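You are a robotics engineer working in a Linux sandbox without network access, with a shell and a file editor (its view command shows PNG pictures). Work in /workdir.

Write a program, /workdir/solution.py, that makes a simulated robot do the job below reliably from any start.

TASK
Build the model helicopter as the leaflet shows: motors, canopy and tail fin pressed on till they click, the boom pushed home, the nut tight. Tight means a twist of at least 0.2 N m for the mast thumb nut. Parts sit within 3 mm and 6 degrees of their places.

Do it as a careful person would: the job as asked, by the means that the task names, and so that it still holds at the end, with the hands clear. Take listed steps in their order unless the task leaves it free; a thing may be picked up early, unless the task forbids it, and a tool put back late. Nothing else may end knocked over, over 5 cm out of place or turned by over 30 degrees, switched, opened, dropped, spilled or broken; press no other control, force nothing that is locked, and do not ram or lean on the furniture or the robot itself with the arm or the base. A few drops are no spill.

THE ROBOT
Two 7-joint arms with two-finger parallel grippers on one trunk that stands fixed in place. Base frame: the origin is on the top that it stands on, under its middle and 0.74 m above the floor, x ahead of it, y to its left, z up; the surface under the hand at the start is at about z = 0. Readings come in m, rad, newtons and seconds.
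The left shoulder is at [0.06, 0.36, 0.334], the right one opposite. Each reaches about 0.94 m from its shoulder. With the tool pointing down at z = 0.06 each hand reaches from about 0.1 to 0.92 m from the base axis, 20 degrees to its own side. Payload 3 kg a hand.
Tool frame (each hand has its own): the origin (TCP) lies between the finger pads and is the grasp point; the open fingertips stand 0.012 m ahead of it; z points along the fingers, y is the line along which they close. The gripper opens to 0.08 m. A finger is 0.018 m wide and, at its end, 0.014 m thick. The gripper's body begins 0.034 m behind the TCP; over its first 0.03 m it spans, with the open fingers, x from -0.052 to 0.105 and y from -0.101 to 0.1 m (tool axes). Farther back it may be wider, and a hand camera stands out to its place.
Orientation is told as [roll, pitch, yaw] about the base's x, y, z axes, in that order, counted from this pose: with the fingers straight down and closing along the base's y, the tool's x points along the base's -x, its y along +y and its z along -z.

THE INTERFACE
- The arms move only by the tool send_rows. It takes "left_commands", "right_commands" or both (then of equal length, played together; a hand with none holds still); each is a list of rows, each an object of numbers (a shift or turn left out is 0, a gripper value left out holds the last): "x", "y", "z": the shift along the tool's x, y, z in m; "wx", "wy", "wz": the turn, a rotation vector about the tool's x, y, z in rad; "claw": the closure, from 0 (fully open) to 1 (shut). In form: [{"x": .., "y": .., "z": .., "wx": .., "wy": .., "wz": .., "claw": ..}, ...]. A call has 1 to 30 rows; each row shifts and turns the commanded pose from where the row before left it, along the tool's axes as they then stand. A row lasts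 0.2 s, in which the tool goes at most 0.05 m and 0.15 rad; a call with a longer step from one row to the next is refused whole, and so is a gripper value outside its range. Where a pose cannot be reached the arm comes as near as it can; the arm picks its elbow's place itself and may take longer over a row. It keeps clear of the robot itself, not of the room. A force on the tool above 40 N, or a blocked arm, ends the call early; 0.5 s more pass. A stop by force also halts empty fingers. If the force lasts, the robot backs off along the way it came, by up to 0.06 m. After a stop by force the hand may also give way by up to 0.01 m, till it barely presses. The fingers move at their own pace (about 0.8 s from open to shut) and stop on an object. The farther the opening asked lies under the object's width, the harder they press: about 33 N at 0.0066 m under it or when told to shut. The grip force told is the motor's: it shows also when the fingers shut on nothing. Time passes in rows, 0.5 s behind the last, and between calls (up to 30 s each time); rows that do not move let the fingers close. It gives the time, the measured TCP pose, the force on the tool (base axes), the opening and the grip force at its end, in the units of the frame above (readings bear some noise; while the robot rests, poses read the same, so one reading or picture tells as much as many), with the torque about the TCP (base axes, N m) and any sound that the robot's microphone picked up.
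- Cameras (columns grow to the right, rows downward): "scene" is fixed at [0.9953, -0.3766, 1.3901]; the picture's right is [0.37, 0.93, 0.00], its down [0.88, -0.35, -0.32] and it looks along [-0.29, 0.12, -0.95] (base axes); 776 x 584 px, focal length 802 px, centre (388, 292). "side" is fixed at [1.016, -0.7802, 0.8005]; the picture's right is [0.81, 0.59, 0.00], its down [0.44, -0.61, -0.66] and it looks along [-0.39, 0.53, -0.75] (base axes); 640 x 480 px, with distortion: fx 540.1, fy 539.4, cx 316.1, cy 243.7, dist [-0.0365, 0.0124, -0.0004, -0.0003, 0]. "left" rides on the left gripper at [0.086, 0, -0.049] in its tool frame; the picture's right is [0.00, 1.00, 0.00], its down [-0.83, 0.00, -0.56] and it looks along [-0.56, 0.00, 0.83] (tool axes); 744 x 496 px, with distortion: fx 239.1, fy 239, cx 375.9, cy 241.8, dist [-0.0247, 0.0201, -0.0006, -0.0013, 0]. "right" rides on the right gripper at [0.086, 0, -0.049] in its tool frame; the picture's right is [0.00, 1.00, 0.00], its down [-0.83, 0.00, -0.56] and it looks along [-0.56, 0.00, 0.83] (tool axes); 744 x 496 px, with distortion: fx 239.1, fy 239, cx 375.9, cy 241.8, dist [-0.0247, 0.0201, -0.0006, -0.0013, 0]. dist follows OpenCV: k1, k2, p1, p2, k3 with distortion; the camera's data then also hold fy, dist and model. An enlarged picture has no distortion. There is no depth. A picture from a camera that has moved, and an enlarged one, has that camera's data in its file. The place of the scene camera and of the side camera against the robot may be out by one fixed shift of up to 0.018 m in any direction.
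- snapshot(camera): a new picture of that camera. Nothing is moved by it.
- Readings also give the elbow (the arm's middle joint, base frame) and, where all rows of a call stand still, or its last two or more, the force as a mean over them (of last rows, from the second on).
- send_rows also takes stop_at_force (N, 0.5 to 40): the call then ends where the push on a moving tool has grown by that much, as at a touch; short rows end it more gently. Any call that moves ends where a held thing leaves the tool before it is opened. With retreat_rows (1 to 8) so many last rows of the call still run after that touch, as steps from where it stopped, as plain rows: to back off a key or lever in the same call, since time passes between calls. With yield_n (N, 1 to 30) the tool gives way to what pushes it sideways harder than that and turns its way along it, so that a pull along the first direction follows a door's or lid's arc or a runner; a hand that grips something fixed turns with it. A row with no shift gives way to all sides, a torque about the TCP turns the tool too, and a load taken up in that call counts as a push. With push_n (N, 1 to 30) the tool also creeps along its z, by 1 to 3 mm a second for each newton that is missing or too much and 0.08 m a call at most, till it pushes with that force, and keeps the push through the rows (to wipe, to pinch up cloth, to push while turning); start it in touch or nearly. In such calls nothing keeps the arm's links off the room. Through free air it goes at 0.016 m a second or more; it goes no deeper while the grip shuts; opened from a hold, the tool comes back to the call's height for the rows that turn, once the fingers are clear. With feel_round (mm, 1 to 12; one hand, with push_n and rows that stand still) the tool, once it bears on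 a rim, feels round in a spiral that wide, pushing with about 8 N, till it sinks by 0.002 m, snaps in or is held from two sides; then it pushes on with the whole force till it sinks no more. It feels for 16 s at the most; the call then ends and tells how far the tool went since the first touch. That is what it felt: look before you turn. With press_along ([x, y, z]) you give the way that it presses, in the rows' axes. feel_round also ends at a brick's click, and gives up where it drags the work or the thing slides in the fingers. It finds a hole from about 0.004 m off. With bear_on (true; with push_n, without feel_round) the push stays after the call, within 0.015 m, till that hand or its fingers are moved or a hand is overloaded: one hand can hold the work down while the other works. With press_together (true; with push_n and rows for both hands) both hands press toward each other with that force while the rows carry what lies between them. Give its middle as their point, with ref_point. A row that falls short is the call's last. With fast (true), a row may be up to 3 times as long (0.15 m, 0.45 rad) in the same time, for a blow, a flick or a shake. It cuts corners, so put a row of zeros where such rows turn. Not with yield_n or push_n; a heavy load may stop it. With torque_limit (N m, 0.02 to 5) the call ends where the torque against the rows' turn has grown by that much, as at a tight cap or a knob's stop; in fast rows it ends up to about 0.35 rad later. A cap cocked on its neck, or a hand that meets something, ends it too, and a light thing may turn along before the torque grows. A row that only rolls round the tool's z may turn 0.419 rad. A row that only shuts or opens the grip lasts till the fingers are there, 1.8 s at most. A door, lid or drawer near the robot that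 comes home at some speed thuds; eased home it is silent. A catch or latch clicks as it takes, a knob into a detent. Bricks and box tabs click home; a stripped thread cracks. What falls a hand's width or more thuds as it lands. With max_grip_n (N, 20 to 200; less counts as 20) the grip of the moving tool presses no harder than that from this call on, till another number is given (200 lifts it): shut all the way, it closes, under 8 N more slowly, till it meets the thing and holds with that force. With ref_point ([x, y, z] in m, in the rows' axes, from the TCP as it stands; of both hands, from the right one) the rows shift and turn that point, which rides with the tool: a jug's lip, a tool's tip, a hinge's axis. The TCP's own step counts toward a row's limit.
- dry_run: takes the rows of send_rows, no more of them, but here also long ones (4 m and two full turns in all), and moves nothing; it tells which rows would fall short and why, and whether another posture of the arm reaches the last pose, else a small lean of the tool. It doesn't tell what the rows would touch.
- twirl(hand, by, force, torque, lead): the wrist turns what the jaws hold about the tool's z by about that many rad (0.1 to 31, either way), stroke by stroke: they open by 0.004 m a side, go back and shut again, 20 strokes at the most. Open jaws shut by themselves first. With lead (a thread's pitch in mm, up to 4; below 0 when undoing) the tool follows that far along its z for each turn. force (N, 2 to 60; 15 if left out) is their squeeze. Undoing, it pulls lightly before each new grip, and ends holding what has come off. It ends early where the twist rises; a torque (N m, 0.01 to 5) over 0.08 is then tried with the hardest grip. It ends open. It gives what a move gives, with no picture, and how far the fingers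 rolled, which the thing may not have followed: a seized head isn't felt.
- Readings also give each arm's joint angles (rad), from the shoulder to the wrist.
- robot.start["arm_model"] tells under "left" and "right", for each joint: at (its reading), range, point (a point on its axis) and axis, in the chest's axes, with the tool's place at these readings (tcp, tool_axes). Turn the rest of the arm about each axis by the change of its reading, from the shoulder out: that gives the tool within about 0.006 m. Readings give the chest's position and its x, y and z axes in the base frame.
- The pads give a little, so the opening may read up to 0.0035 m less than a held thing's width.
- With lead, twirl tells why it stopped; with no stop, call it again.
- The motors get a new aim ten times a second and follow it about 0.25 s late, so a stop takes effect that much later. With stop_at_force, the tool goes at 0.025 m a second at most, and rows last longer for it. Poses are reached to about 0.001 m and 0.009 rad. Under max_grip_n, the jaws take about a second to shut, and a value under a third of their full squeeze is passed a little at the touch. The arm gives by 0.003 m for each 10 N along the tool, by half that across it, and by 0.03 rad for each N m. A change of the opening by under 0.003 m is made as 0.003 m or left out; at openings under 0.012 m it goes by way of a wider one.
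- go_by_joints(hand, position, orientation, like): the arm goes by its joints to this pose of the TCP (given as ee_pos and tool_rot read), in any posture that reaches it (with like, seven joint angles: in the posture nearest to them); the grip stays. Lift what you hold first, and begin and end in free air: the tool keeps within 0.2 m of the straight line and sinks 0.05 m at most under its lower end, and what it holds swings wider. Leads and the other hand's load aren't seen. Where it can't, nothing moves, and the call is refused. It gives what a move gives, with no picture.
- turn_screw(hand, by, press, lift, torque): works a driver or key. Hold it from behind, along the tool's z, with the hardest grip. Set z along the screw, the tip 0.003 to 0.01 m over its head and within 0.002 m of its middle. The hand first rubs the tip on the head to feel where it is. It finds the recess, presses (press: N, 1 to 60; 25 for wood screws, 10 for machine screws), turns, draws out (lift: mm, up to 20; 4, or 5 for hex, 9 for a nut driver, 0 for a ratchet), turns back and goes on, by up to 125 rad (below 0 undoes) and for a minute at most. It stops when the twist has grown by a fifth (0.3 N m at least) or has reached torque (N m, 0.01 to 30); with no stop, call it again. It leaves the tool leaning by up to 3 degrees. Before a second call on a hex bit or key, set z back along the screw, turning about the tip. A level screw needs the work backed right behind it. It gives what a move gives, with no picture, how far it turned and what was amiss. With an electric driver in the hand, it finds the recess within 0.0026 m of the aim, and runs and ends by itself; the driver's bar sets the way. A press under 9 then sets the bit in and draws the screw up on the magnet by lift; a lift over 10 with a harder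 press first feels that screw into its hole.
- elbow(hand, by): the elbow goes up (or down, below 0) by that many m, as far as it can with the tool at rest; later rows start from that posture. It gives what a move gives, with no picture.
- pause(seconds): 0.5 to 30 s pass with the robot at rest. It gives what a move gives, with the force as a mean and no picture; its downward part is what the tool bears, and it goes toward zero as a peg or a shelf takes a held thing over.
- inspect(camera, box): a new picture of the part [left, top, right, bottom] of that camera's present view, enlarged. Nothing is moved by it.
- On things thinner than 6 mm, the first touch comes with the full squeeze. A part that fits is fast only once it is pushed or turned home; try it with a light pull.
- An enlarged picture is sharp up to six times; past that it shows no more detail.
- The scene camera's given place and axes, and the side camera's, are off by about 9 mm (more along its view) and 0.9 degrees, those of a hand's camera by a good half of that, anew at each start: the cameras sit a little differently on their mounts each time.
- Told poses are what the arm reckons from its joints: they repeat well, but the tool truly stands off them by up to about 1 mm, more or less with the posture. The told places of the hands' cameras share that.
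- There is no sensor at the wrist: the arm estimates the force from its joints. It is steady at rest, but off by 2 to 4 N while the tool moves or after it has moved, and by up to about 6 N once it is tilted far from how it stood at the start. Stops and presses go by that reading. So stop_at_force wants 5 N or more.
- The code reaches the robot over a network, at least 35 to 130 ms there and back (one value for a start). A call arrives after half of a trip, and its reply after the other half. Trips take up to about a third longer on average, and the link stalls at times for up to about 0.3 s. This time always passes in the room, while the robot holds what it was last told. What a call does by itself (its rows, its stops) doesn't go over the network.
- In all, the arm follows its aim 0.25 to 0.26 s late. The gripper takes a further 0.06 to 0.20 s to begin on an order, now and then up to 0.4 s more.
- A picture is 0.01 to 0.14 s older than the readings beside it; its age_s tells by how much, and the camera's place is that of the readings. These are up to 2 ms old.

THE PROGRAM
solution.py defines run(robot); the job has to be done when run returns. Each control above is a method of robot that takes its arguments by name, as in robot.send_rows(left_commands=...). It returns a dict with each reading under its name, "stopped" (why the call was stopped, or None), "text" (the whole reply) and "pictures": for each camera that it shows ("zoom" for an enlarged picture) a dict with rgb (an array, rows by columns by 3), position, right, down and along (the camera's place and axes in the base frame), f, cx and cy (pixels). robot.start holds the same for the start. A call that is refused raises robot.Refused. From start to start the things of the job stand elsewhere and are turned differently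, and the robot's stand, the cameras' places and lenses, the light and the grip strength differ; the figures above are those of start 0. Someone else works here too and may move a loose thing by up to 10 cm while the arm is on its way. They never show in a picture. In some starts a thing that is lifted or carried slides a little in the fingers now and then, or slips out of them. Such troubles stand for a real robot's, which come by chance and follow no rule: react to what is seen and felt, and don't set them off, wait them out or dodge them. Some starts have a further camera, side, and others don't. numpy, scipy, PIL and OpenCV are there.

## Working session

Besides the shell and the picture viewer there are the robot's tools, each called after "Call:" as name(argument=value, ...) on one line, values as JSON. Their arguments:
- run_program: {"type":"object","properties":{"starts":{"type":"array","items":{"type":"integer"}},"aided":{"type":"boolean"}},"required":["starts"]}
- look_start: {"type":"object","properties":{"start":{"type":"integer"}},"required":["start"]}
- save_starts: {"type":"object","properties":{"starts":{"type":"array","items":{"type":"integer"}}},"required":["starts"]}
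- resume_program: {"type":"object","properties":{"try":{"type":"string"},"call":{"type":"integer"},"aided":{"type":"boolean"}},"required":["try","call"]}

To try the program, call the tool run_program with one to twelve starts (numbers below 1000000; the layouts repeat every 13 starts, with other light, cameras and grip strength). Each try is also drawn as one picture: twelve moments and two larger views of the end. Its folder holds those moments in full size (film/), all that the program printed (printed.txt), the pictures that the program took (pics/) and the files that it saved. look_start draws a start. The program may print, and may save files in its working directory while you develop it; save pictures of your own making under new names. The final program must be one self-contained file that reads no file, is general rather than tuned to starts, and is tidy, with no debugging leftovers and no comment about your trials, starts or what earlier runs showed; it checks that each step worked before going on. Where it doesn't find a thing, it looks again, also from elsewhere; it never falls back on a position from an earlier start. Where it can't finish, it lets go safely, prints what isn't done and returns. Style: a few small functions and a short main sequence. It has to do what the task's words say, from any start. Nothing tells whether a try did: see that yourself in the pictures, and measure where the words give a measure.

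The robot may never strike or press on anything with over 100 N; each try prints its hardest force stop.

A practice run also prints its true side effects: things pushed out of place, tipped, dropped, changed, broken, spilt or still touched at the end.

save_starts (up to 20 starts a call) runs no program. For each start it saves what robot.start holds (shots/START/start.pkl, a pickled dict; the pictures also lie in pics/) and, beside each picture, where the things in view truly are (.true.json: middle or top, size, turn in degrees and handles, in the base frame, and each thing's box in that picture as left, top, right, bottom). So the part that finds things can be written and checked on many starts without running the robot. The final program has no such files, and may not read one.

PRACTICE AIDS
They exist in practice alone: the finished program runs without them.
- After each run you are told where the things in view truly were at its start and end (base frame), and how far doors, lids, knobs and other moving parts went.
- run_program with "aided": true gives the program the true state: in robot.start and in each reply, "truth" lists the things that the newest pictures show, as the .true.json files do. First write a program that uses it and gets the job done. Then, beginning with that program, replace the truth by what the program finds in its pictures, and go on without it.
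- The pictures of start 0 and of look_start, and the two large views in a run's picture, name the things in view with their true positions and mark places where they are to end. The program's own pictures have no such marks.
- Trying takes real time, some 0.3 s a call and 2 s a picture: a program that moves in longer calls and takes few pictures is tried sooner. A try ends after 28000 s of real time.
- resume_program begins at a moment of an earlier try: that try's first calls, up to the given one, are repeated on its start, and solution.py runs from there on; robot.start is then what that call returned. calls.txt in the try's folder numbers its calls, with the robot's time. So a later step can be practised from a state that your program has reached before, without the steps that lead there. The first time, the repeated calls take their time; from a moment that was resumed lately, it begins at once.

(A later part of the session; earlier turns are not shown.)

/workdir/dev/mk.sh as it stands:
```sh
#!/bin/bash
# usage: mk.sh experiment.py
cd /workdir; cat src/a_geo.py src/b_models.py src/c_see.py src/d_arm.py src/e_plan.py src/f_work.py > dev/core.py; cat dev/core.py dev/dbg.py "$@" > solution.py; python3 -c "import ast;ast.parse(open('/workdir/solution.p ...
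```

```bash
cd /workdir; for r in runs/032_*; do echo $r; grep "ASKEW\|SQUARE" $r/log.txt | sed 's/  */ /g' | cut -c1-120; grep "fit.*seen_in_place.* \(black rotor\|swash plate\)" $r/log.txt | sed 's/  */ /g' | awk '{print "     ", $0}' | cut -c1-130; done
```

```text
runs/032_start400
 284 404s SQUARE swash plate 1.2 [89.0, 90.0, -180.0, -180.0, 90.0]
 284 404s ASKEW swash 23.4
 471 642s SQUARE swash plate 3.0 [89.0, 92.0, -180.0, -180.0, 90.0]
 480 656s ASKEW black rotor -12.8
 511 700s SQUARE black rotor -0.1 [89.0, 92.0, -91.0, -180.0, 90.0]
 546 752s ASKEW yellow rotor -6.7
 578 794s SQUARE yellow rotor 0.1 [89.0, 92.0, -91.0, 89.0, 90.0]
 587 807s ASKEW balance bar -5.0
 616 845s SQUARE balance bar 0.2 [89.0, 92.0, -91.0, 89.0, 89.0]
       283 404s fit 51 model:seen_in_place swash plate sh 0.75 d [-0.78 -0.06 -0.11 -0.01 -0. -0.03] at [ 509.48 -251.32 50.54]
       284 404s fit 52 seen_in_place:<genexpr> swash plate sh 0.71 d [-0.08 -0.02 -1.08 0.02 -0.07 1.2 ] at [ 509.52 -251.4 99.16]
       455 621s fit 71 model:seen_in_place black rotor sh 0.73 d [-1.08 -0.18 0.73 -0. 0. -1.04] at [ 507.5 -253.33 49.4 ]
       456 621s fit 72 seen_in_place:fit black rotor sh 0.68 d [-0.1 -0.08 0.05 0.09 -0.01 20.9 ] at [ 507.61 -253.43 99.14]
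       470 642s fit 74 model:seen_in_place black rotor sh 0.75 d [-0.56 -0.41 0.25 -0.01 0. -0.05] at [ 507.18 -253.69 50.16]
       471 642s fit 75 seen_in_place:square_up black rotor sh 0.77 d [-0.32 -0.07 -0.78 0.22 -0.09 3.04] at [ 507.27 -253.99 99.08
       496 682s fit 80 model:seen_in_place black rotor sh 0.73 d [-0.59 0.03 -0.33 -0. -0. 0.06] at [ 507.3 -253.84 50. ]
       497 682s fit 81 seen_in_place:<genexpr> black rotor sh 0.65 d [ 0.12 0.11 0.94 -0.16 0.34 -12.66] at [ 507.24 -253.69 114.4
       510 700s fit 83 model:seen_in_place black rotor sh 0.73 d [-0.78 -0.4 -0.15 -0. -0. 0.01] at [ 507.1 -254.05 50.08]
       511 700s fit 84 seen_in_place:square_up black rotor sh 0.68 d [ 0.05 0.08 0.79 -0.13 0.55 -0.12] at [ 507.06 -253.98 114.36
runs/032_start401
 283 384s SQUARE swash plate 0.8 [89.0, 89.0, 180.0, 180.0, 90.0]
 283 384s ASKEW swash -16.5
 460 598s SQUARE swash plate -1.2 [88.0, 87.0, 180.0, 180.0, 90.0]
 470 612s ASKEW black rotor 4.1
 499 652s SQUARE black rotor 0.1 [88.0, 87.0, -92.0, 180.0, 90.0]
 535 704s ASKEW yellow rotor 12.2
 563 744s SQUARE yellow rotor 0.1 [88.0, 87.0, -91.0, -91.0, 90.0]
 572 756s ASKEW balance bar 9.1
 600 791s SQUARE balance bar -0.1 [88.0, 87.0, -91.0, -92.0, 88.0]
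       282 384s fit 51 model:seen_in_place swash plate sh 0.70 d [-1.06 -0.41 -0.03 -0. -0. 0.2 ] at [ 523.57 -264.71 50.49]
       283 384s fit 52 seen_in_place:<genexpr> swash plate sh 0.73 d [-0.11 -0. -0.99 0.06 -0.2 0.8 ] at [ 523.58 -264.82 99.2 ]
       443 579s fit 71 model:seen_in_place black rotor sh 0.67 d [-1.39 -0.72 0.81 -0. -0. -1.01] at [ 520.73 -268.53 49.39]
       444 579s fit 72 seen_in_place:fit black rotor sh 0.70 d [ -0.02 -0.01 -0.25 0.09 -0.2 -14.26] at [ 520.77 -268.54 98.84]
       459 598s fit 74 model:seen_in_place black rotor sh 0.67 d [-0.84 0.11 0.23 -0. -0. -0.21] at [ 520.09 -268.65 50.04]
       460 598s fit 75 seen_in_place:square_up black rotor sh 0.77 d [ 0.01 0.09 -1.06 0.01 -0.01 -1.19] at [ 520.03 -268.64 98.67
       482 634s fit 80 model:seen_in_place black rotor sh 0.64 d [-0.32 0.07 -0. 0. -0. -0.21] at [ 519.88 -268.88 50.26]
       483 634s fit 81 seen_in_place:<genexpr> black rotor sh 0.68 d [-0.21 -0.09 0.59 0.15 0.35 4.46] at [ 520. -269.09 114.35]
       498 652s fit 83 model:seen_in_place black rotor sh 0.64 d [-0.37 -0.56 -0.24 -0. -0. 0.05] at [ 519.77 -269.39 50.25]
       499 652s fit 84 seen_in_place:square_up black rotor sh 0.64 d [ 0.05 -0.13 1.09 0.06 0.33 0.08] at [ 519.95 -269.34 114.85]
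runs/032_start402
 351 476s SQUARE swash plate 0.7 [90.0, 90.0, -179.0, -179.0, 91.0]
 351 476s ASKEW swash 31.1
 549 708s SQUARE swash plate 3.4 [90.0, 93.0, -179.0, -179.0, 91.0]
 558 722s ASKEW black rotor -5.8
 585 762s SQUARE black rotor -0.5 [90.0, 94.0, -90.0, -179.0, 91.0]
 616 808s ASKEW yellow rotor 11.7
 650 851s SQUARE yellow rotor 0.4 [90.0, 94.0, -90.0, 90.0, 91.0]
 663 866s ASKEW balance bar -3.8
 693 903s SQUARE balance bar -0.1 [90.0, 94.0, -90.0, 90.0, 90.0]
       350 476s fit 53 model:seen_in_place swash plate sh 0.75 d [ 0.07 -0.39 -0.02 -0.01 -0. -0.09] at [ 511.4 -256.04 49.52]
       351 476s fit 54 seen_in_place:<genexpr> swash plate sh 0.75 d [ 0.03 0.1 -1.29 -0.11 -0. 0.72] at [ 511.34 -255.99 97.94]
       532 688s fit 73 model:seen_in_place black rotor sh 0.73 d [-1.55 -1.46 0.4 -0. -0. -1.25] at [ 509.31 -262.25 48.81]
       533 688s fit 74 seen_in_place:fit black rotor sh 0.70 d [ 0.25 -0.05 -0.37 0.12 0.08 26.71] at [ 509.41 -261.96 98.14]
       548 708s fit 76 model:seen_in_place black rotor sh 0.72 d [ 0.39 -0.69 0.12 -0. -0. -0.15] at [ 509.58 -262.24 49.23]
       549 708s fit 77 seen_in_place:square_up black rotor sh 0.80 d [-0.29 0.03 -1.04 0.07 -0.12 3.35] at [ 509.6 -262.49 97.89]
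       570 744s fit 82 model:seen_in_place black rotor sh 0.72 d [ 0.28 -1.3 -0.37 -0. -0. 0.06] at [ 509.89 -263.08 49.06]
       571 744s fit 83 seen_in_place:<genexpr> black rotor sh 0.67 d [-0.26 0.1 0.95 -0.1 0.59 -6.39] at [ 509.87 -263.3 113.51]
       584 762s fit 85 model:seen_in_place black rotor sh 0.72 d [-0.56 0.31 -0.24 -0. -0. -0.09] at [ 509.47 -262.74 48.88]
       585 762s fit 86 seen_in_place:square_up black rotor sh 0.70 d [ 0.03 -0.03 1.54 0.01 0.45 -0.46] at [ 509.57 -262.66 113.92
runs/032_start405
 291 391s SQUARE swash plate -1.0 [90.0, 89.0, -179.0, -179.0, 91.0]
 291 391s ASKEW swash -11.1
 500 645s SQUARE swash plate 0.6 [89.0, 90.0, -179.0, -179.0, 91.0]
 509 659s ASKEW black rotor 10.1
 538 701s SQUARE black rotor 0.3 [89.0, 91.0, -90.0, -179.0, 91.0]
 573 751s ASKEW yellow rotor 9.2
 605 792s SQUARE yellow rotor 0.2 [89.0, 91.0, -90.0, -90.0, 91.0]
 616 806s ASKEW balance bar 8.1
 646 841s SQUARE balance bar 0.4 [89.0, 90.0, -90.0, -90.0, 89.0]
       290 391s fit 51 model:seen_in_place swash plate sh 0.68 d [-1. 1.03 -0.01 -0. -0. 0.11] at [ 563.96 -204.21 49.94]
       291 391s fit 52 seen_in_place:<genexpr> swash plate sh 0.70 d [ 0.34 -0.04 -0.8 0.09 0.09 -0.98] at [ 563.99 -203.89 98.85]
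       481 624s fit 71 model:seen_in_place black rotor sh 0.65 d [-2.49 0.5 0.41 0. -0. -0.62] at [ 562.54 -208.65 49.17]
       482 624s fit 72 seen_in_place:fit black rotor sh 0.72 d [ -0.28 0.01 -0.55 0.06 -0.15 -11.36] at [ 562.5 -208.95 98.32]
       499 645s fit 74 model:seen_in_place black rotor sh 0.64 d [-0.69 0.34 0. -0. -0. 0.25] at [ 562.6 -208.86 49.54]
       500 645s fit 75 seen_in_place:square_up black rotor sh 0.72 d [-0.1 -0.15 -0.25 0.22 -0.12 0.61] at [ 562.72 -208.98 98.99]
       523 681s fit 80 model:seen_in_place black rotor sh 0.60 d [-1.31 0.1 -0.02 -0. -0. 0.08] at [ 562.61 -208.7 49.8 ]
       524 681s fit 81 seen_in_place:<genexpr> black rotor sh 0.66 d [ 0.15 -0. 0.26 0.02 0.43 11.29] at [ 562.58 -208.58 113.56]
       537 701s fit 83 model:seen_in_place black rotor sh 0.63 d [-0.81 -0.05 -0.24 -0. -0. 0.08] at [ 563.11 -209.13 49.71]
       538 701s fit 84 seen_in_place:square_up black rotor sh 0.57 d [ 0.32 -0.04 0.68 0.04 0.44 0.34] at [ 563.12 -208.83 113.89]
runs/032_start406
 288 418s SQUARE swash plate 0.0 [89.0, 89.0, -180.0, -180.0, 90.0]
 288 418s ASKEW swash 7.3
 474 642s SQUARE swash plate 0.4 [89.0, 90.0, -180.0, -180.0, 90.0]
 484 656s ASKEW black rotor -12.8
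 516 701s SQUARE black rotor 0.3 [89.0, 90.0, -91.0, -180.0, 90.0]
 551 752s ASKEW yellow rotor -12.9
 582 791s SQUARE yellow rotor -0.5 [89.0, 90.0, -91.0, -91.0, 90.0]
 591 803s ASKEW balance bar -10.4
 622 841s SQUARE balance bar -0.3 [89.0, 90.0, -91.0, -91.0, 89.0]
       287 418s fit 51 model:seen_in_place swash plate sh 0.74 d [ 0.13 0.49 -0.09 0. -0. -0.04] at [ 560.47 -204.96 50.19]
       288 418s fit 52 seen_in_place:<genexpr> swash plate sh 0.74 d [ 0.04 -0.04 -0.91 0.15 -0.07 0.02] at [ 560.5 -204.92 98.98]
       459 624s fit 71 model:seen_in_place black rotor sh 0.73 d [ 0.37 -0.71 0.7 0. -0. -0.97] at [ 558.47 -207.3 49.34]
       460 624s fit 72 seen_in_place:fit black rotor sh 0.77 d [ 0.06 0.11 -0.38 -0.17 -0.04 6.87] at [ 558.35 -207.23 98.66]
       473 642s fit 74 model:seen_in_place black rotor sh 0.73 d [ 0.17 0.1 0.47 -0. -0. 0.19] at [ 558.52 -207.43 50.03]
       474 642s fit 75 seen_in_place:square_up black rotor sh 0.78 d [-0.26 0.11 -0.88 -0.15 -0.14 0.42] at [ 558.39 -207.68 98.85
       498 680s fit 80 model:seen_in_place black rotor sh 0.71 d [-0.08 0.43 -0.07 0. -0. 0.2 ] at [ 558.57 -207.45 49.99]
       499 680s fit 81 seen_in_place:<genexpr> black rotor sh 0.65 d [ -0.09 0.1 1.16 -0.19 0.25 -12.75] at [ 558.45 -207.53 114.6
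       515 701s fit 83 model:seen_in_place black rotor sh 0.72 d [ 0.06 0.17 -0.01 0. -0. 0.17] at [ 558.7 -207.48 49.94]
       516 701s fit 84 seen_in_place:square_up black rotor sh 0.71 d [-0.05 0.01 1.26 -0.12 0.26 0.31] at [ 558.65 -207.53 114.69]
runs/032_start411
 298 454s SQUARE swash plate 0.5 [90.0, 90.0, 180.0, 180.0, 90.0]
 298 454s ASKEW swash -32.0
 504 709s SQUARE swash plate -0.2 [89.0, 89.0, 180.0, 180.0, 90.0]
 515 725s ASKEW black rotor -13.0
 545 769s SQUARE black rotor -0.4 [89.0, 89.0, -91.0, 180.0, 90.0]
 584 837s ASKEW yellow rotor -12.0
 611 875s SQUARE yellow rotor 0.1 [89.0, 89.0, -91.0, -90.0, 90.0]
 621 889s ASKEW balance bar 7.4
 651 928s SQUARE balance bar 0.1 [89.0, 89.0, -91.0, -90.0, 90.0]
       297 454s fit 51 model:seen_in_place swash plate sh 0.70 d [-0.29 0.02 -0. -0.01 -0. -0.02] at [574.64 -21.2 49.64]
       298 454s fit 52 seen_in_place:<genexpr> swash plate sh 0.75 d [ 0.05 0.01 -1.02 0.06 -0.02 0.54] at [574.63 -21.13 98.32]
       471 666s fit 71 model:seen_in_place black rotor sh 0.72 d [-0.74 -0.51 0.52 -0. -0. -1.02] at [573.19 -26.44 49. ]
       472 666s fit 72 seen_in_place:fit black rotor sh 0.75 d [ -0.18 -0.01 -0.31 0.1 -0.08 -27.78] at [573.19 -26.6 98.39]
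       485 686s fit 74 model:seen_in_place black rotor sh 0.72 d [-0.23 -0.3 0.16 -0. -0. 0.09] at [572.77 -26.31 49.38]
       486 686s fit 75 seen_in_place:square_up black rotor sh 0.78 d [ 0.09 -0.06 -0.61 0.16 -0.06 -3.85] at [572.81 -26.19 98.47]
       503 709s fit 77 model:seen_in_place black rotor sh 0.73 d [-0.05 -0.46 0.03 -0. -0. -0. ] at [572.91 -26.31 49.58]
       504 709s fit 78 seen_in_place:square_up black rotor sh 0.78 d [-0.13 -0.11 -0.47 0.24 -0.08 -0.18] at [572.99 -26.41 98.81]
       530 750s fit 83 model:seen_in_place black rotor sh 0.68 d [-0.31 0.66 -0.41 0. -0. -0.04] at [572.67 -25.47 49.34]
       531 750s fit 84 seen_in_place:<genexpr> black rotor sh 0.63 d [ -0.12 0.05 1.19 -0.12 0.3 -12.75] at [572.59 -25.55 114.03]
       544 769s fit 86 model:seen_in_place black rotor sh 0.69 d [ 0.05 -0.72 -0.23 -0. -0. 0.11] at [572.77 -26.11 49.43]
       545 769s fit 87 seen_in_place:square_up black rotor sh 0.69 d [-0.02 0.03 1.46 -0.02 0.49 -0.35] at [572.7 -26.09 114.39]
```

```bash
cd /workdir; dev/mk.sh; cp dev/core.py solution.py; cp -r src old/src_033
python3 - <<'E'
import ast,re,collections
s=open('/workdir/solution.py').read(); t=ast.parse(s)
names=set()
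for n in ast.walk(t):
    if isinstance(n,(ast.FunctionDef,ast.ClassDef)): names.add(n.name)
    if isinstance(n,ast.Name) and isinstance(n.ctx,ast.Store): names.add(n.id)
    if isinstance(n,ast.Attribute) and isinstance(n.ctx,ast.Store): names.add(n.attr)
    if isinstance(n,ast.alias): names.add(n.asname or n.name)
    if isinstance(n,ast.arg): names.add(n.arg)
c=collections.Counter(re.findall(r'\w+',s)); print('used once:',[n for n in names if c[n]<2])
print('longest line',max(map(len,s.split('\n'))),'lines',s.count('\n'))
print(sorted(((n.end_lineno-n.lineno+1,n.name) for n in ast.walk(t) if isinstance(n,ast.FunctionDef)),reverse=True)[:6])
E
grep -n "# " solution.py | grep -v -- "-----" | sed 's/.*# /# /' ; grep -n -i "truth\|pickle\|[^_]open(\|print(" solution.py; tail -95 solution.py; md5sum solution.py
```

```text
used once: ['run']
longest line 125 lines 1368
[(31, 'find_fallen'), (26, 'refine'), (23, 'insert'), (23, '__init__'), (20, 'put_on'), (19, 'survey')]
# Colours against the mat's, as logarithms of brightness, red over green and blue over green.
# the mat's height; by how much open jaws exceed a part
# from the first touch to the seat
# the grasp point, in the part's frame
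# of the hand against the part
# in which the part goes on
# how far short of its seat it may stop when it has gone on properly
# the tool's place, opening and force for pressing it home
# what the other hand holds meanwhile
# what has to be set square before this part hides it
# turns the axes of leans and headings against the part's
# the name of what it carries, and the opening that holds it
# the load's pose against the tool: as grasped, and as last seen
# the pose in which the load was found
# the step whose part it holds still
# a downward push makes the arm give this way
# poses in the base frame, the chassis among them
# poses in the chassis frame
# where the parts were last that have fallen or are not found
# the parts that are pressed home or tight
# it stands on its peg now, but not yet the right way round
1367:        print(f'Not done: {", ".join(step.name for step in left)}; {trouble}.')
        bench.fitted[step.name][2, 3] = max(step.seat[2, 3], bench.fitted[step.name][2, 3] - 2)
    arm.move(level(z=30) @ arm.aim, step=10)


def square_up(bench, step):
    """Turns a part that was seen askew on the mast, lifted just clear of the one below, till it is seen square."""
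    for allowed in (2.5, 3.5, 4.5):
        if abs(yaw_of(inv(step.seat) @ bench.fitted[step.name])) < allowed:
            return
        arm, grip = bench.best_grip([step], bench.arms)
        grasp(bench, arm, step.name, grip)
        bench.fitted[step.name] = step.seat
        arm.move(level(z=1.5) @ arm.aim, level(z=1.5) @ bench.poses()[step.name] @ grip)
        release(arm)
        if not seen_in_place(bench, step, 0):
            break
    raise Trouble(f'the {step.name} does not sit square')


# ---------------------------------------------------------------- the job

def fit(bench, step):
    if step.covers and step.name not in bench.fitted and seen_in_place(bench, step.covers, 0):
        square_up(bench, step.covers)
    for _ in range(3):
        if step.name not in bench.fitted:
            put_on(bench, step)
    if step.name not in bench.fitted:
        raise Trouble(f'no grip gets the {step.name} to its place')
    if not is_done(bench, step):
        (press if step.press else tighten)(bench, step)
    let_go(bench)
    check(bench, step)
    square_up(bench, step)


def free_hands(bench, step):
    """Gets both hands empty and out of the way."""
    let_go(bench)
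    for arm in bench.arms:
        name, arm.part = arm.part, None
        if name:
            arm.open_to(0)
            if arm.opening > 1:
                arm.part, arm.width = name, arm.opening
                arm.rise(arm.aim[2, 3] + 40)
                with contextlib.suppress(Trouble):
                    locate_load(arm, 40)
                put_down(bench, arm, step)
            bench.lost[name] = bench.loose.pop(name, arm.pose @ arm.held)
        if arm.aim[2, 3] < 240:
            arm.open_to(arm.opening + SPARE)
        arm.rise(300)


def persist(bench, step):
    """Does a step; after a failure, looks over the board again, each time from elsewhere, and tries anew."""
    deadline = bench.clock() + 600
    for attempt, aside in enumerate((0, 0, 50, -50, 25, -25, 0, 50)):
        try:
            if attempt:
                free_hands(bench, step)
            if attempt > 1 and step.name in bench.loose:
                bench.lost[step.name] = bench.loose.pop(step.name)
            if attempt or bench.stands is None:
                bench.survey(aside)
            return fit(bench, step)
        except (Trouble, bench.refused) as trouble:
            reason = trouble
        if bench.clock() > deadline:
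            break
    raise Trouble(reason)


def withdraw(bench, step):
    """Empties and parks both hands."""
    for _ in range(3):
        with contextlib.suppress(Trouble, bench.refused):
            free_hands(bench, step)
            for arm in bench.arms:
                arm.make_way()
            return


def run(robot):
    bench, left = Bench(robot), list(STEPS)
    try:
        for arm in bench.arms:
            arm.calibrate()
        while left:
            persist(bench, left[0])
            left.pop(0)
    except (Trouble, robot.Refused) as trouble:
        print(f'Not done: {", ".join(step.name for step in left)}; {trouble}.')
    withdraw(bench, left[0] if left else None)
83ae30e0b9460d0bd4a1d3945582c451  solution.py
```

Call:
run_program(starts=[800,801,802,803,804,805,806,807,808,809], aided=false)

```text
start 800: the program ran to its end; ended at 1019 s after 663 calls; force stops 1, the hardest at 40 N; side effects: none; picture: runs/033_start800/film.png
truly, at the start (base frame, m): helicopter chassis middle [0.508, -0.273, 0.104], turned 90.0 degrees; flight battery middle [0.428, -0.427, 0.019], turned 94.0 degrees; white main gear middle [0.451, 0.14, 0.016], turned 90.0 degrees; grey main gear middle [0.554, 0.14, 0.016], turned 90.0 degrees; swash plate middle [0.648, -0.221, 0.016], turned 90.0 degrees; mast sleeve middle [0.647, -0.161, 0.022], turned 90.0 degrees; black rotor middle [0.539, -0.62, 0.017], turned -180.0 degrees; yellow rotor middle [0.539, -0.56, 0.017], turned -180.0 degrees; balance bar middle [0.519, -0.504, 0.016], turned 90.0 degrees; tail boom middle [0.652, 0.064, 0.03], turned 90.0 degrees; red motor middle [0.648, -0.341, 0.026], turned 90.0 degrees; blue motor middle [0.648, -0.286, 0.033], turned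 90.0 degrees; helicopter canopy middle [0.638, -0.429, 0.031], turned 90.0 degrees; mast thumb nut middle [0.647, -0.106, 0.019], turned 90.0 degrees; tail fin middle [0.572, 0.05, 0.03], turned 90.0 degrees; helicopter leaflet middle [0.238, -0.276, 0.133], turned 89.0 degrees
truly, at the end (base frame, m): helicopter chassis middle [0.499, -0.277, 0.104], turned 88.0 degrees; flight battery middle [0.497, -0.343, 0.051], turned 88.0 degrees; white main gear middle [0.499, -0.266, 0.078], turned 89.0 degrees; grey main gear middle [0.499, -0.266, 0.092], turned 134.0 degrees; swash plate middle [0.499, -0.266, 0.105], turned 90.0 degrees; mast sleeve middle [0.499, -0.266, 0.141], turned 88.0 degrees; black rotor middle [0.499, -0.266, 0.12], turned -92.0 degrees; yellow rotor middle [0.499, -0.266, 0.162], turned -92.0 degrees; balance bar middle [0.499, -0.266, 0.177], turned 88.0 degrees; tail boom middle [0.502, -0.115, 0.053], turned 89.0 degrees; red motor middle [0.498, -0.301, 0.059], turned 44.0 degrees; blue motor middle [0.5, -0.23, 0.065], turned -136.0 degrees; helicopter canopy middle [0.496, -0.358, 0.063], turned 88.0 degrees; mast thumb nut middle [0.499, -0.266, 0.196], turned 98.0 degrees; tail fin middle [0.503, -0.023, 0.074], turned 89.0 degrees

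start 801: the program ran to its end; ended at 1143 s after 733 calls; force stops 0; side effects: none; picture: runs/033_start801/film.png
truly, at the start (base frame, m): helicopter chassis middle [0.575, -0.032, 0.104], turned 90.0 degrees; flight battery middle [0.495, -0.186, 0.019], turned 94.0 degrees; white main gear middle [0.521, 0.381, 0.016], turned 90.0 degrees; grey main gear middle [0.624, 0.381, 0.016], turned 90.0 degrees; swash plate middle [0.715, 0.019, 0.016], turned 90.0 degrees; mast sleeve middle [0.715, 0.079, 0.022], turned 90.0 degrees; black rotor middle [0.605, -0.379, 0.017], turned 180.0 degrees; yellow rotor middle [0.605, -0.319, 0.017], turned 180.0 degrees; balance bar middle [0.585, -0.263, 0.016], turned 90.0 degrees; tail boom middle [0.721, 0.304, 0.03], turned 90.0 degrees; red motor middle [0.715, -0.101, 0.026], turned 90.0 degrees; blue motor middle [0.715, -0.046, 0.033], turned 90.0 degrees; helicopter canopy middle [0.705, -0.189, 0.031], turned 90.0 degrees; mast thumb nut middle [0.716, 0.134, 0.019], turned 90.0 degrees; tail fin middle [0.641, 0.29, 0.03], turned 90.0 degrees; helicopter project board middle [0.605, 0.009, 0.011], turned 90.0 degrees
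truly, at the end (base frame, m): helicopter chassis middle [0.575, -0.043, 0.104], turned 87.0 degrees; flight battery middle [0.572, -0.109, 0.051], turned 88.0 degrees; white main gear middle [0.576, -0.032, 0.078], turned -138.0 degrees; grey main gear middle [0.576, -0.032, 0.092], turned 87.0 degrees; swash plate middle [0.576, -0.032, 0.105], turned 87.0 degrees; mast sleeve middle [0.576, -0.032, 0.141], turned 87.0 degrees; black rotor middle [0.576, -0.032, 0.12], turned -93.0 degrees; yellow rotor middle [0.576, -0.032, 0.162], turned -93.0 degrees; balance bar middle [0.576, -0.032, 0.177], turned 87.0 degrees; tail boom middle [0.583, 0.118, 0.053], turned 87.0 degrees; red motor middle [0.574, -0.068, 0.059], turned 132.0 degrees; blue motor middle [0.578, 0.004, 0.065], turned -46.0 degrees; helicopter canopy middle [0.572, -0.125, 0.063], turned 89.0 degrees; mast thumb nut middle [0.576, -0.032, 0.196], turned 95.0 degrees; tail fin middle [0.587, 0.21, 0.074], turned 88.0 degrees; cologne carton middle [0.59, -0.695, 0.012], turned 176.0 degrees

start 802: the program ran to its end; ended at 1112 s after 707 calls; force stops 0; side effects: none; picture: runs/033_start802/film.png
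truly, at the start (base frame, m): helicopter chassis middle [0.516, -0.257, 0.104], turned 89.0 degrees; flight battery middle [0.434, -0.41, 0.019], turned 93.0 degrees; white main gear middle [0.465, 0.157, 0.016], turned 89.0 degrees; grey main gear middle [0.568, 0.156, 0.016], turned 89.0 degrees; swash plate middle [0.656, -0.207, 0.016], turned 89.0 degrees; mast sleeve middle [0.657, -0.147, 0.022], turned 89.0 degrees; black rotor middle [0.542, -0.604, 0.017], turned 179.0 degrees; yellow rotor middle [0.542, -0.544, 0.017], turned 179.0 degrees; balance bar middle [0.523, -0.488, 0.016], turned 89.0 degrees; tail boom middle [0.664, 0.077, 0.03], turned 89.0 degrees; red motor middle [0.655, -0.327, 0.026], turned 89.0 degrees; blue motor middle [0.655, -0.272, 0.033], turned 89.0 degrees; helicopter canopy middle [0.644, -0.415, 0.031], turned 89.0 degrees; mast thumb nut middle [0.658, -0.092, 0.019], turned 89.0 degrees; tail fin middle [0.584, 0.064, 0.03], turned 89.0 degrees; helicopter project board middle [0.546, -0.216, 0.011], turned 89.0 degrees
truly, at the end (base frame, m): helicopter chassis middle [0.499, -0.256, 0.104], turned 85.0 degrees; flight battery middle [0.494, -0.322, 0.051], turned 86.0 degrees; white main gear middle [0.5, -0.246, 0.078], turned 85.0 degrees; grey main gear middle [0.5, -0.246, 0.092], turned 130.0 degrees; swash plate middle [0.5, -0.246, 0.105], turned 85.0 degrees; mast sleeve middle [0.5, -0.246, 0.141], turned 86.0 degrees; black rotor middle [0.5, -0.246, 0.12], turned -94.0 degrees; yellow rotor middle [0.5, -0.246, 0.162], turned 86.0 degrees; balance bar middle [0.5, -0.246, 0.177], turned 86.0 degrees; tail boom middle [0.511, -0.095, 0.053], turned 86.0 degrees; red motor middle [0.497, -0.281, 0.059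], turned 40.0 degrees; blue motor middle [0.503, -0.209, 0.065], turned -139.0 degrees; helicopter canopy middle [0.493, -0.338, 0.063], turned 86.0 degrees; mast thumb nut middle [0.5, -0.245, 0.196], turned 91.0 degrees; tail fin middle [0.517, -0.004, 0.074], turned 86.0 degrees; helicopter leaflet middle [0.238, -0.28, 0.133], turned 85.0 degrees

start 803: the program ran to its end; ended at 1009 s after 680 calls; force stops 1, the hardest at 40 N; side effects: none; picture: runs/033_start803/film.png
truly, at the start (base frame, m): helicopter chassis middle [0.51, -0.261, 0.104], turned 90.0 degrees; flight battery middle [0.43, -0.415, 0.019], turned 94.0 degrees; white main gear middle [0.455, 0.152, 0.016], turned 90.0 degrees; grey main gear middle [0.558, 0.152, 0.016], turned 90.0 degrees; swash plate middle [0.65, -0.21, 0.016], turned 90.0 degrees; mast sleeve middle [0.65, -0.15, 0.022], turned 90.0 degrees; black rotor middle [0.54, -0.608, 0.017], turned -180.0 degrees; yellow rotor middle [0.54, -0.548, 0.017], turned -180.0 degrees; balance bar middle [0.52, -0.492, 0.016], turned 90.0 degrees; tail boom middle [0.655, 0.075, 0.03], turned 90.0 degrees; red motor middle [0.65, -0.33, 0.026], turned 90.0 degrees; blue motor middle [0.65, -0.275, 0.033], turned 90.0 degrees; helicopter canopy middle [0.64, -0.418, 0.031], turned 90.0 degrees; mast thumb nut middle [0.65, -0.095, 0.019], turned 90.0 degrees; tail fin middle [0.575, 0.061, 0.03], turned 90.0 degrees; helicopter leaflet middle [0.239, -0.271, 0.133], turned 96.0 degrees
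truly, at the end (base frame, m): helicopter chassis middle [0.5, -0.265, 0.104], turned 88.0 degrees; flight battery middle [0.498, -0.331, 0.051], turned 88.0 degrees; white main gear middle [0.5, -0.254, 0.078], turned 89.0 degrees; grey main gear middle [0.5, -0.254, 0.092], turned 133.0 degrees; swash plate middle [0.5, -0.254, 0.105], turned 87.0 degrees; mast sleeve middle [0.5, -0.254, 0.141], turned 88.0 degrees; black rotor middle [0.5, -0.254, 0.12], turned -92.0 degrees; yellow rotor middle [0.5, -0.254, 0.162], turned 88.0 degrees; balance bar middle [0.5, -0.254, 0.177], turned 89.0 degrees; tail boom middle [0.503, -0.103, 0.053], turned 89.0 degrees; red motor middle [0.499, -0.29, 0.059], turned 42.0 degrees; blue motor middle [0.501, -0.218, 0.065], turned -137.0 degrees; helicopter canopy middle [0.498, -0.347, 0.063], turned 88.0 degrees; mast thumb nut middle [0.5, -0.254, 0.196], turned 99.0 degrees; tail fin middle [0.504, -0.012, 0.074], turned 89.0 degrees

start 804: the program ran to its end; ended at 1033 s after 634 calls; force stops 0; side effects: none; picture: runs/033_start804/film.png
truly, at the start (base frame, m): helicopter chassis middle [0.526, -0.276, 0.104], turned 90.0 degrees; flight battery middle [0.445, -0.429, 0.019], turned 94.0 degrees; white main gear middle [0.474, 0.138, 0.016], turned 90.0 degrees; grey main gear middle [0.577, 0.137, 0.016], turned 90.0 degrees; swash plate middle [0.666, -0.226, 0.016], turned 90.0 degrees; mast sleeve middle [0.667, -0.166, 0.022], turned 90.0 degrees; black rotor middle [0.553, -0.623, 0.017], turned 180.0 degrees; yellow rotor middle [0.554, -0.563, 0.017], turned 180.0 degrees; balance bar middle [0.534, -0.507, 0.016], turned 90.0 degrees; tail boom middle [0.674, 0.059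, 0.03], turned 90.0 degrees; red motor middle [0.665, -0.346, 0.026], turned 90.0 degrees; blue motor middle [0.666, -0.291, 0.033], turned 90.0 degrees; helicopter canopy middle [0.655, -0.434, 0.031], turned 90.0 degrees; mast thumb nut middle [0.667, -0.111, 0.019], turned 90.0 degrees; tail fin middle [0.593, 0.046, 0.03], turned 90.0 degrees; helicopter project board middle [0.556, -0.235, 0.011], turned 90.0 degrees
truly, at the end (base frame, m): helicopter chassis middle [0.516, -0.272, 0.104], turned 87.0 degrees; flight battery middle [0.513, -0.338, 0.051], turned 87.0 degrees; white main gear middle [0.516, -0.262, 0.078], turned 87.0 degrees; grey main gear middle [0.516, -0.262, 0.092], turned 131.0 degrees; swash plate middle [0.516, -0.262, 0.105], turned 88.0 degrees; mast sleeve middle [0.516, -0.261, 0.141], turned 86.0 degrees; black rotor middle [0.516, -0.262, 0.12], turned -93.0 degrees; yellow rotor middle [0.517, -0.261, 0.162], turned -93.0 degrees; balance bar middle [0.517, -0.261, 0.177], turned 87.0 degrees; tail boom middle [0.523, -0.11, 0.053], turned 88.0 degrees; red motor middle [0.514, -0.297, 0.059], turned 38.0 degrees; blue motor middle [0.518, -0.226, 0.065], turned -141.0 degrees; helicopter canopy middle [0.511, -0.354, 0.063], turned 87.0 degrees; mast thumb nut middle [0.516, -0.262, 0.196], turned 100.0 degrees; tail fin middle [0.526, -0.019, 0.074], turned 88.0 degrees; helicopter leaflet middle [0.228, -0.293, 0.133], turned 92.0 degrees

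start 805: the program ran to its end; ended at 1101 s after 690 calls; force stops 1, the hardest at 40 N; side effects: none; picture: runs/033_start805/film.png
truly, at the start (base frame, m): helicopter chassis middle [0.513, -0.267, 0.104], turned 91.0 degrees; flight battery middle [0.435, -0.422, 0.019], turned 95.0 degrees; white main gear middle [0.454, 0.146, 0.016], turned 91.0 degrees; grey main gear middle [0.557, 0.146, 0.016], turned 91.0 degrees; swash plate middle [0.653, -0.215, 0.016], turned 91.0 degrees; mast sleeve middle [0.652, -0.155, 0.022], turned 91.0 degrees; black rotor middle [0.546, -0.614, 0.017], turned -179.0 degrees; yellow rotor middle [0.546, -0.554, 0.017], turned -179.0 degrees; balance bar middle [0.525, -0.498, 0.016], turned 91.0 degrees; tail boom middle [0.655, 0.07, 0.03], turned 91.0 degrees; red motor middle [0.654, -0.335, 0.026], turned 91.0 degrees; blue motor middle [0.653, -0.28, 0.033], turned 91.0 degrees; helicopter canopy middle [0.645, -0.423, 0.031], turned 91.0 degrees; mast thumb nut middle [0.652, -0.1, 0.019], turned 91.0 degrees; tail fin middle [0.575, 0.056, 0.03], turned 91.0 degrees; helicopter leaflet middle [0.247, -0.292, 0.133], turned 86.0 degrees
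truly, at the end (base frame, m): helicopter chassis middle [0.508, -0.275, 0.104], turned 88.0 degrees; flight battery middle [0.505, -0.342, 0.051], turned 88.0 degrees; white main gear middle [0.508, -0.265, 0.078], turned 83.0 degrees; grey main gear middle [0.508, -0.264, 0.092], turned 78.0 degrees; swash plate middle [0.508, -0.264, 0.105], turned 87.0 degrees; mast sleeve middle [0.509, -0.265, 0.141], turned 88.0 degrees; black rotor middle [0.509, -0.264, 0.12], turned -93.0 degrees; yellow rotor middle [0.508, -0.265, 0.162], turned 87.0 degrees; balance bar middle [0.508, -0.264, 0.177], turned 88.0 degrees; tail boom middle [0.514, -0.114, 0.053], turned 89.0 degrees; red motor middle [0.507, -0.3, 0.059], turned 44.0 degrees; blue motor middle [0.51, -0.228, 0.065], turned -138.0 degrees; helicopter canopy middle [0.505, -0.357, 0.063], turned 87.0 degrees; mast thumb nut middle [0.509, -0.264, 0.196], turned 94.0 degrees; tail fin middle [0.516, -0.022, 0.074], turned 89.0 degrees; helicopter leaflet middle [0.247, -0.292, 0.133], turned 86.0 degrees

start 806: the program ran to its end; ended at 1003 s after 642 calls; force stops 0; side effects: none; picture: runs/033_start806/film.png
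truly, at the start (base frame, m): helicopter chassis middle [0.502, -0.273, 0.104], turned 90.0 degrees; flight battery middle [0.422, -0.427, 0.019], turned 94.0 degrees; white main gear middle [0.447, 0.14, 0.016], turned 90.0 degrees; grey main gear middle [0.55, 0.14, 0.016], turned 90.0 degrees; swash plate middle [0.642, -0.222, 0.016], turned 90.0 degrees; mast sleeve middle [0.642, -0.162, 0.022], turned 90.0 degrees; black rotor middle [0.532, -0.62, 0.017], turned -180.0 degrees; yellow rotor middle [0.532, -0.56, 0.017], turned -180.0 degrees; balance bar middle [0.512, -0.504, 0.016], turned 90.0 degrees; tail boom middle [0.647, 0.063, 0.03], turned 90.0 degrees; red motor middle [0.642, -0.342, 0.026], turned 90.0 degrees; blue motor middle [0.642, -0.287, 0.033], turned 90.0 degrees; helicopter canopy middle [0.632, -0.43, 0.031], turned 90.0 degrees; mast thumb nut middle [0.642, -0.107, 0.019], turned 90.0 degrees; tail fin middle [0.567, 0.049, 0.03], turned 90.0 degrees; helicopter project board middle [0.532, -0.232, 0.011], turned 90.0 degrees
truly, at the end (base frame, m): helicopter chassis middle [0.493, -0.274, 0.104], turned 87.0 degrees; flight battery middle [0.49, -0.339, 0.051], turned 88.0 degrees; white main gear middle [0.494, -0.263, 0.078], turned 88.0 degrees; grey main gear middle [0.494, -0.263, 0.092], turned 132.0 degrees; swash plate middle [0.494, -0.263, 0.105], turned 87.0 degrees; mast sleeve middle [0.494, -0.263, 0.141], turned 87.0 degrees; black rotor middle [0.494, -0.263, 0.12], turned -93.0 degrees; yellow rotor middle [0.494, -0.263, 0.162], turned 87.0 degrees; balance bar middle [0.494, -0.263, 0.177], turned 87.0 degrees; tail boom middle [0.499, -0.112, 0.053], turned 88.0 degrees; red motor middle [0.492, -0.299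, 0.059], turned 42.0 degrees; blue motor middle [0.495, -0.227, 0.065], turned -137.0 degrees; helicopter canopy middle [0.489, -0.356, 0.063], turned 88.0 degrees; mast thumb nut middle [0.494, -0.263, 0.196], turned 96.0 degrees; tail fin middle [0.502, -0.021, 0.074], turned 88.0 degrees; helicopter leaflet middle [0.237, -0.281, 0.133], turned 92.0 degrees

start 807: the program ran to its end; ended at 990 s after 657 calls; force stops 0; side effects: none; picture: runs/033_start807/film.png
truly, at the start (base frame, m): helicopter chassis middle [0.517, -0.26, 0.104], turned 91.0 degrees; flight battery middle [0.439, -0.415, 0.019], turned 95.0 degrees; white main gear middle [0.456, 0.152, 0.016], turned 91.0 degrees; grey main gear middle [0.559, 0.154, 0.016], turned 91.0 degrees; swash plate middle [0.656, -0.207, 0.016], turned 91.0 degrees; mast sleeve middle [0.655, -0.147, 0.022], turned 91.0 degrees; black rotor middle [0.552, -0.607, 0.017], turned -179.0 degrees; yellow rotor middle [0.551, -0.547, 0.017], turned -179.0 degrees; balance bar middle [0.53, -0.491, 0.016], turned 91.0 degrees; tail boom middle [0.657, 0.078, 0.03], turned 91.0 degrees; red motor middle [0.658, -0.327, 0.026], turned 91.0 degrees; blue motor middle [0.657, -0.272, 0.033], turned 91.0 degrees; helicopter canopy middle [0.649, -0.415, 0.031], turned 91.0 degrees; mast thumb nut middle [0.654, -0.092, 0.019], turned 91.0 degrees; tail fin middle [0.577, 0.063, 0.03], turned 91.0 degrees; helicopter leaflet middle [0.237, -0.276, 0.133], turned 89.0 degrees
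truly, at the end (base frame, m): helicopter chassis middle [0.513, -0.264, 0.104], turned 88.0 degrees; flight battery middle [0.511, -0.33, 0.051], turned 88.0 degrees; white main gear middle [0.513, -0.253, 0.078], turned 88.0 degrees; grey main gear middle [0.513, -0.253, 0.092], turned 133.0 degrees; swash plate middle [0.513, -0.253, 0.105], turned 88.0 degrees; mast sleeve middle [0.513, -0.253, 0.141], turned 88.0 degrees; black rotor middle [0.513, -0.253, 0.12], turned -92.0 degrees; yellow rotor middle [0.513, -0.253, 0.162], turned 88.0 degrees; balance bar middle [0.513, -0.253, 0.177], turned 88.0 degrees; tail boom middle [0.518, -0.102, 0.053], turned 89.0 degrees; red motor middle [0.512, -0.289, 0.059], turned 43.0 degrees; blue motor middle [0.515, -0.217, 0.065], turned -132.0 degrees; helicopter canopy middle [0.51, -0.346, 0.063], turned 88.0 degrees; mast thumb nut middle [0.513, -0.253, 0.196], turned 94.0 degrees; tail fin middle [0.519, -0.011, 0.074], turned 89.0 degrees; helicopter leaflet middle [0.237, -0.276, 0.133], turned 89.0 degrees

start 808: the program ran to its end; ended at 1135 s after 744 calls; force stops 0; side effects: none; picture: runs/033_start808/film.png
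truly, at the start (base frame, m): helicopter chassis middle [0.565, -0.214, 0.104], turned 91.0 degrees; flight battery middle [0.487, -0.368, 0.019], turned 95.0 degrees; white main gear middle [0.506, 0.199, 0.016], turned 91.0 degrees; grey main gear middle [0.609, 0.2, 0.016], turned 91.0 degrees; swash plate middle [0.705, -0.161, 0.016], turned 91.0 degrees; mast sleeve middle [0.704, -0.101, 0.022], turned 91.0 degrees; black rotor middle [0.599, -0.56, 0.017], turned -179.0 degrees; yellow rotor middle [0.599, -0.5, 0.017], turned -179.0 degrees; balance bar middle [0.578, -0.444, 0.016], turned 91.0 degrees; tail boom middle [0.707, 0.124, 0.03], turned 91.0 degrees; red motor middle [0.706, -0.281, 0.026], turned 91.0 degrees; blue motor middle [0.706, -0.226, 0.033], turned 91.0 degrees; helicopter canopy middle [0.697, -0.369, 0.031], turned 91.0 degrees; mast thumb nut middle [0.704, -0.046, 0.019], turned 91.0 degrees; tail fin middle [0.627, 0.109, 0.03], turned 91.0 degrees; helicopter leaflet middle [0.309, -0.269, 0.133], turned 90.0 degrees
truly, at the end (base frame, m): helicopter chassis middle [0.559, -0.216, 0.104], turned 87.0 degrees; flight battery middle [0.556, -0.281, 0.051], turned 87.0 degrees; white main gear middle [0.559, -0.205, 0.078], turned 89.0 degrees; grey main gear middle [0.559, -0.205, 0.092], turned 87.0 degrees; swash plate middle [0.559, -0.205, 0.105], turned 87.0 degrees; mast sleeve middle [0.559, -0.204, 0.141], turned 87.0 degrees; black rotor middle [0.559, -0.205, 0.12], turned -93.0 degrees; yellow rotor middle [0.559, -0.204, 0.162], turned -93.0 degrees; balance bar middle [0.559, -0.204, 0.177], turned 86.0 degrees; tail boom middle [0.565, -0.054, 0.053], turned 88.0 degrees; red motor middle [0.558, -0.241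, 0.059], turned 133.0 degrees; blue motor middle [0.561, -0.169, 0.065], turned -137.0 degrees; helicopter canopy middle [0.555, -0.298, 0.063], turned 88.0 degrees; mast thumb nut middle [0.559, -0.205, 0.196], turned 74.0 degrees; tail fin middle [0.568, 0.037, 0.074], turned 88.0 degrees; helicopter leaflet middle [0.309, -0.269, 0.133], turned 90.0 degrees

start 809: the program ran to its end; ended at 1024 s after 650 calls; force stops 0; side effects: none; picture: runs/033_start809/film.png
truly, at the start (base frame, m): helicopter chassis middle [0.56, -0.211, 0.104], turned 90.0 degrees; flight battery middle [0.48, -0.365, 0.019], turned 94.0 degrees; white main gear middle [0.505, 0.202, 0.016], turned 90.0 degrees; grey main gear middle [0.608, 0.202, 0.016], turned 90.0 degrees; swash plate middle [0.7, -0.16, 0.016], turned 90.0 degrees; mast sleeve middle [0.7, -0.1, 0.022], turned 90.0 degrees; black rotor middle [0.59, -0.558, 0.017], turned -180.0 degrees; yellow rotor middle [0.59, -0.498, 0.017], turned -180.0 degrees; balance bar middle [0.57, -0.442, 0.016], turned 90.0 degrees; tail boom middle [0.705, 0.125, 0.03], turned 90.0 degrees; red motor middle [0.7, -0.28, 0.026], turned 90.0 degrees; blue motor middle [0.7, -0.225, 0.033], turned 90.0 degrees; helicopter canopy middle [0.69, -0.368, 0.031], turned 90.0 degrees; mast thumb nut middle [0.7, -0.045, 0.019], turned 90.0 degrees; tail fin middle [0.625, 0.111, 0.03], turned 90.0 degrees; helicopter project board middle [0.59, -0.17, 0.011], turned 90.0 degrees
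truly, at the end (base frame, m): helicopter chassis middle [0.551, -0.21, 0.104], turned 89.0 degrees; flight battery middle [0.55, -0.277, 0.051], turned 89.0 degrees; white main gear middle [0.551, -0.199, 0.078], turned 89.0 degrees; grey main gear middle [0.551, -0.199, 0.092], turned 134.0 degrees; swash plate middle [0.551, -0.199, 0.105], turned 89.0 degrees; mast sleeve middle [0.551, -0.199, 0.141], turned 89.0 degrees; black rotor middle [0.551, -0.199, 0.12], turned -91.0 degrees; yellow rotor middle [0.551, -0.199, 0.162], turned -91.0 degrees; balance bar middle [0.551, -0.199, 0.177], turned 89.0 degrees; tail boom middle [0.553, -0.049, 0.053], turned 90.0 degrees; red motor middle [0.551, -0.235, 0.059], turned 134.0 degrees; blue motor middle [0.552, -0.163, 0.065], turned -136.0 degrees; helicopter canopy middle [0.55, -0.292, 0.063], turned 89.0 degrees; mast thumb nut middle [0.551, -0.199, 0.196], turned 68.0 degrees; tail fin middle [0.553, 0.042, 0.074], turned 89.0 degrees
```

```bash
cd /workdir; md5sum solution.py dev/core.py; ls runs | tail -15; for s in 800 803 805; do echo == $s; ls runs/033_start$s; grep -n -i -E "stop|force" runs/033_start$s/calls.txt | grep -v stop_at_force | head -10; done; head -20 runs/033_start800/calls.txt
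```

```text
83ae30e0b9460d0bd4a1d3945582c451  solution.py
83ae30e0b9460d0bd4a1d3945582c451  dev/core.py
032_start401
032_start402
032_start405
032_start406
032_start411
033_start800
033_start801
033_start802
033_start803
033_start804
033_start805
033_start806
033_start807
033_start808
033_start809
== 800
calls.txt
film
film.png
pics
printed.txt
solution.py
== 803
calls.txt
film
film.png
pics
printed.txt
solution.py
== 805
calls.txt
film
film.png
pics
printed.txt
solution.py
1 0.8 s send_rows
2 2.3 s send_rows
3 2.4 s inspect
4 3.6 s send_rows
5 3.6 s inspect
6 4.8 s send_rows
7 4.8 s inspect
8 6.2 s send_rows
9 7.5 s send_rows
10 7.6 s inspect
11 8.8 s send_rows
12 8.8 s inspect
13 10.0 s send_rows
14 10.0 s inspect
15 12.3 s send_rows
16 13.7 s send_rows
17 14.4 s send_rows
18 14.5 s inspect
19 14.5 s inspect
20 14.6 s inspect
```

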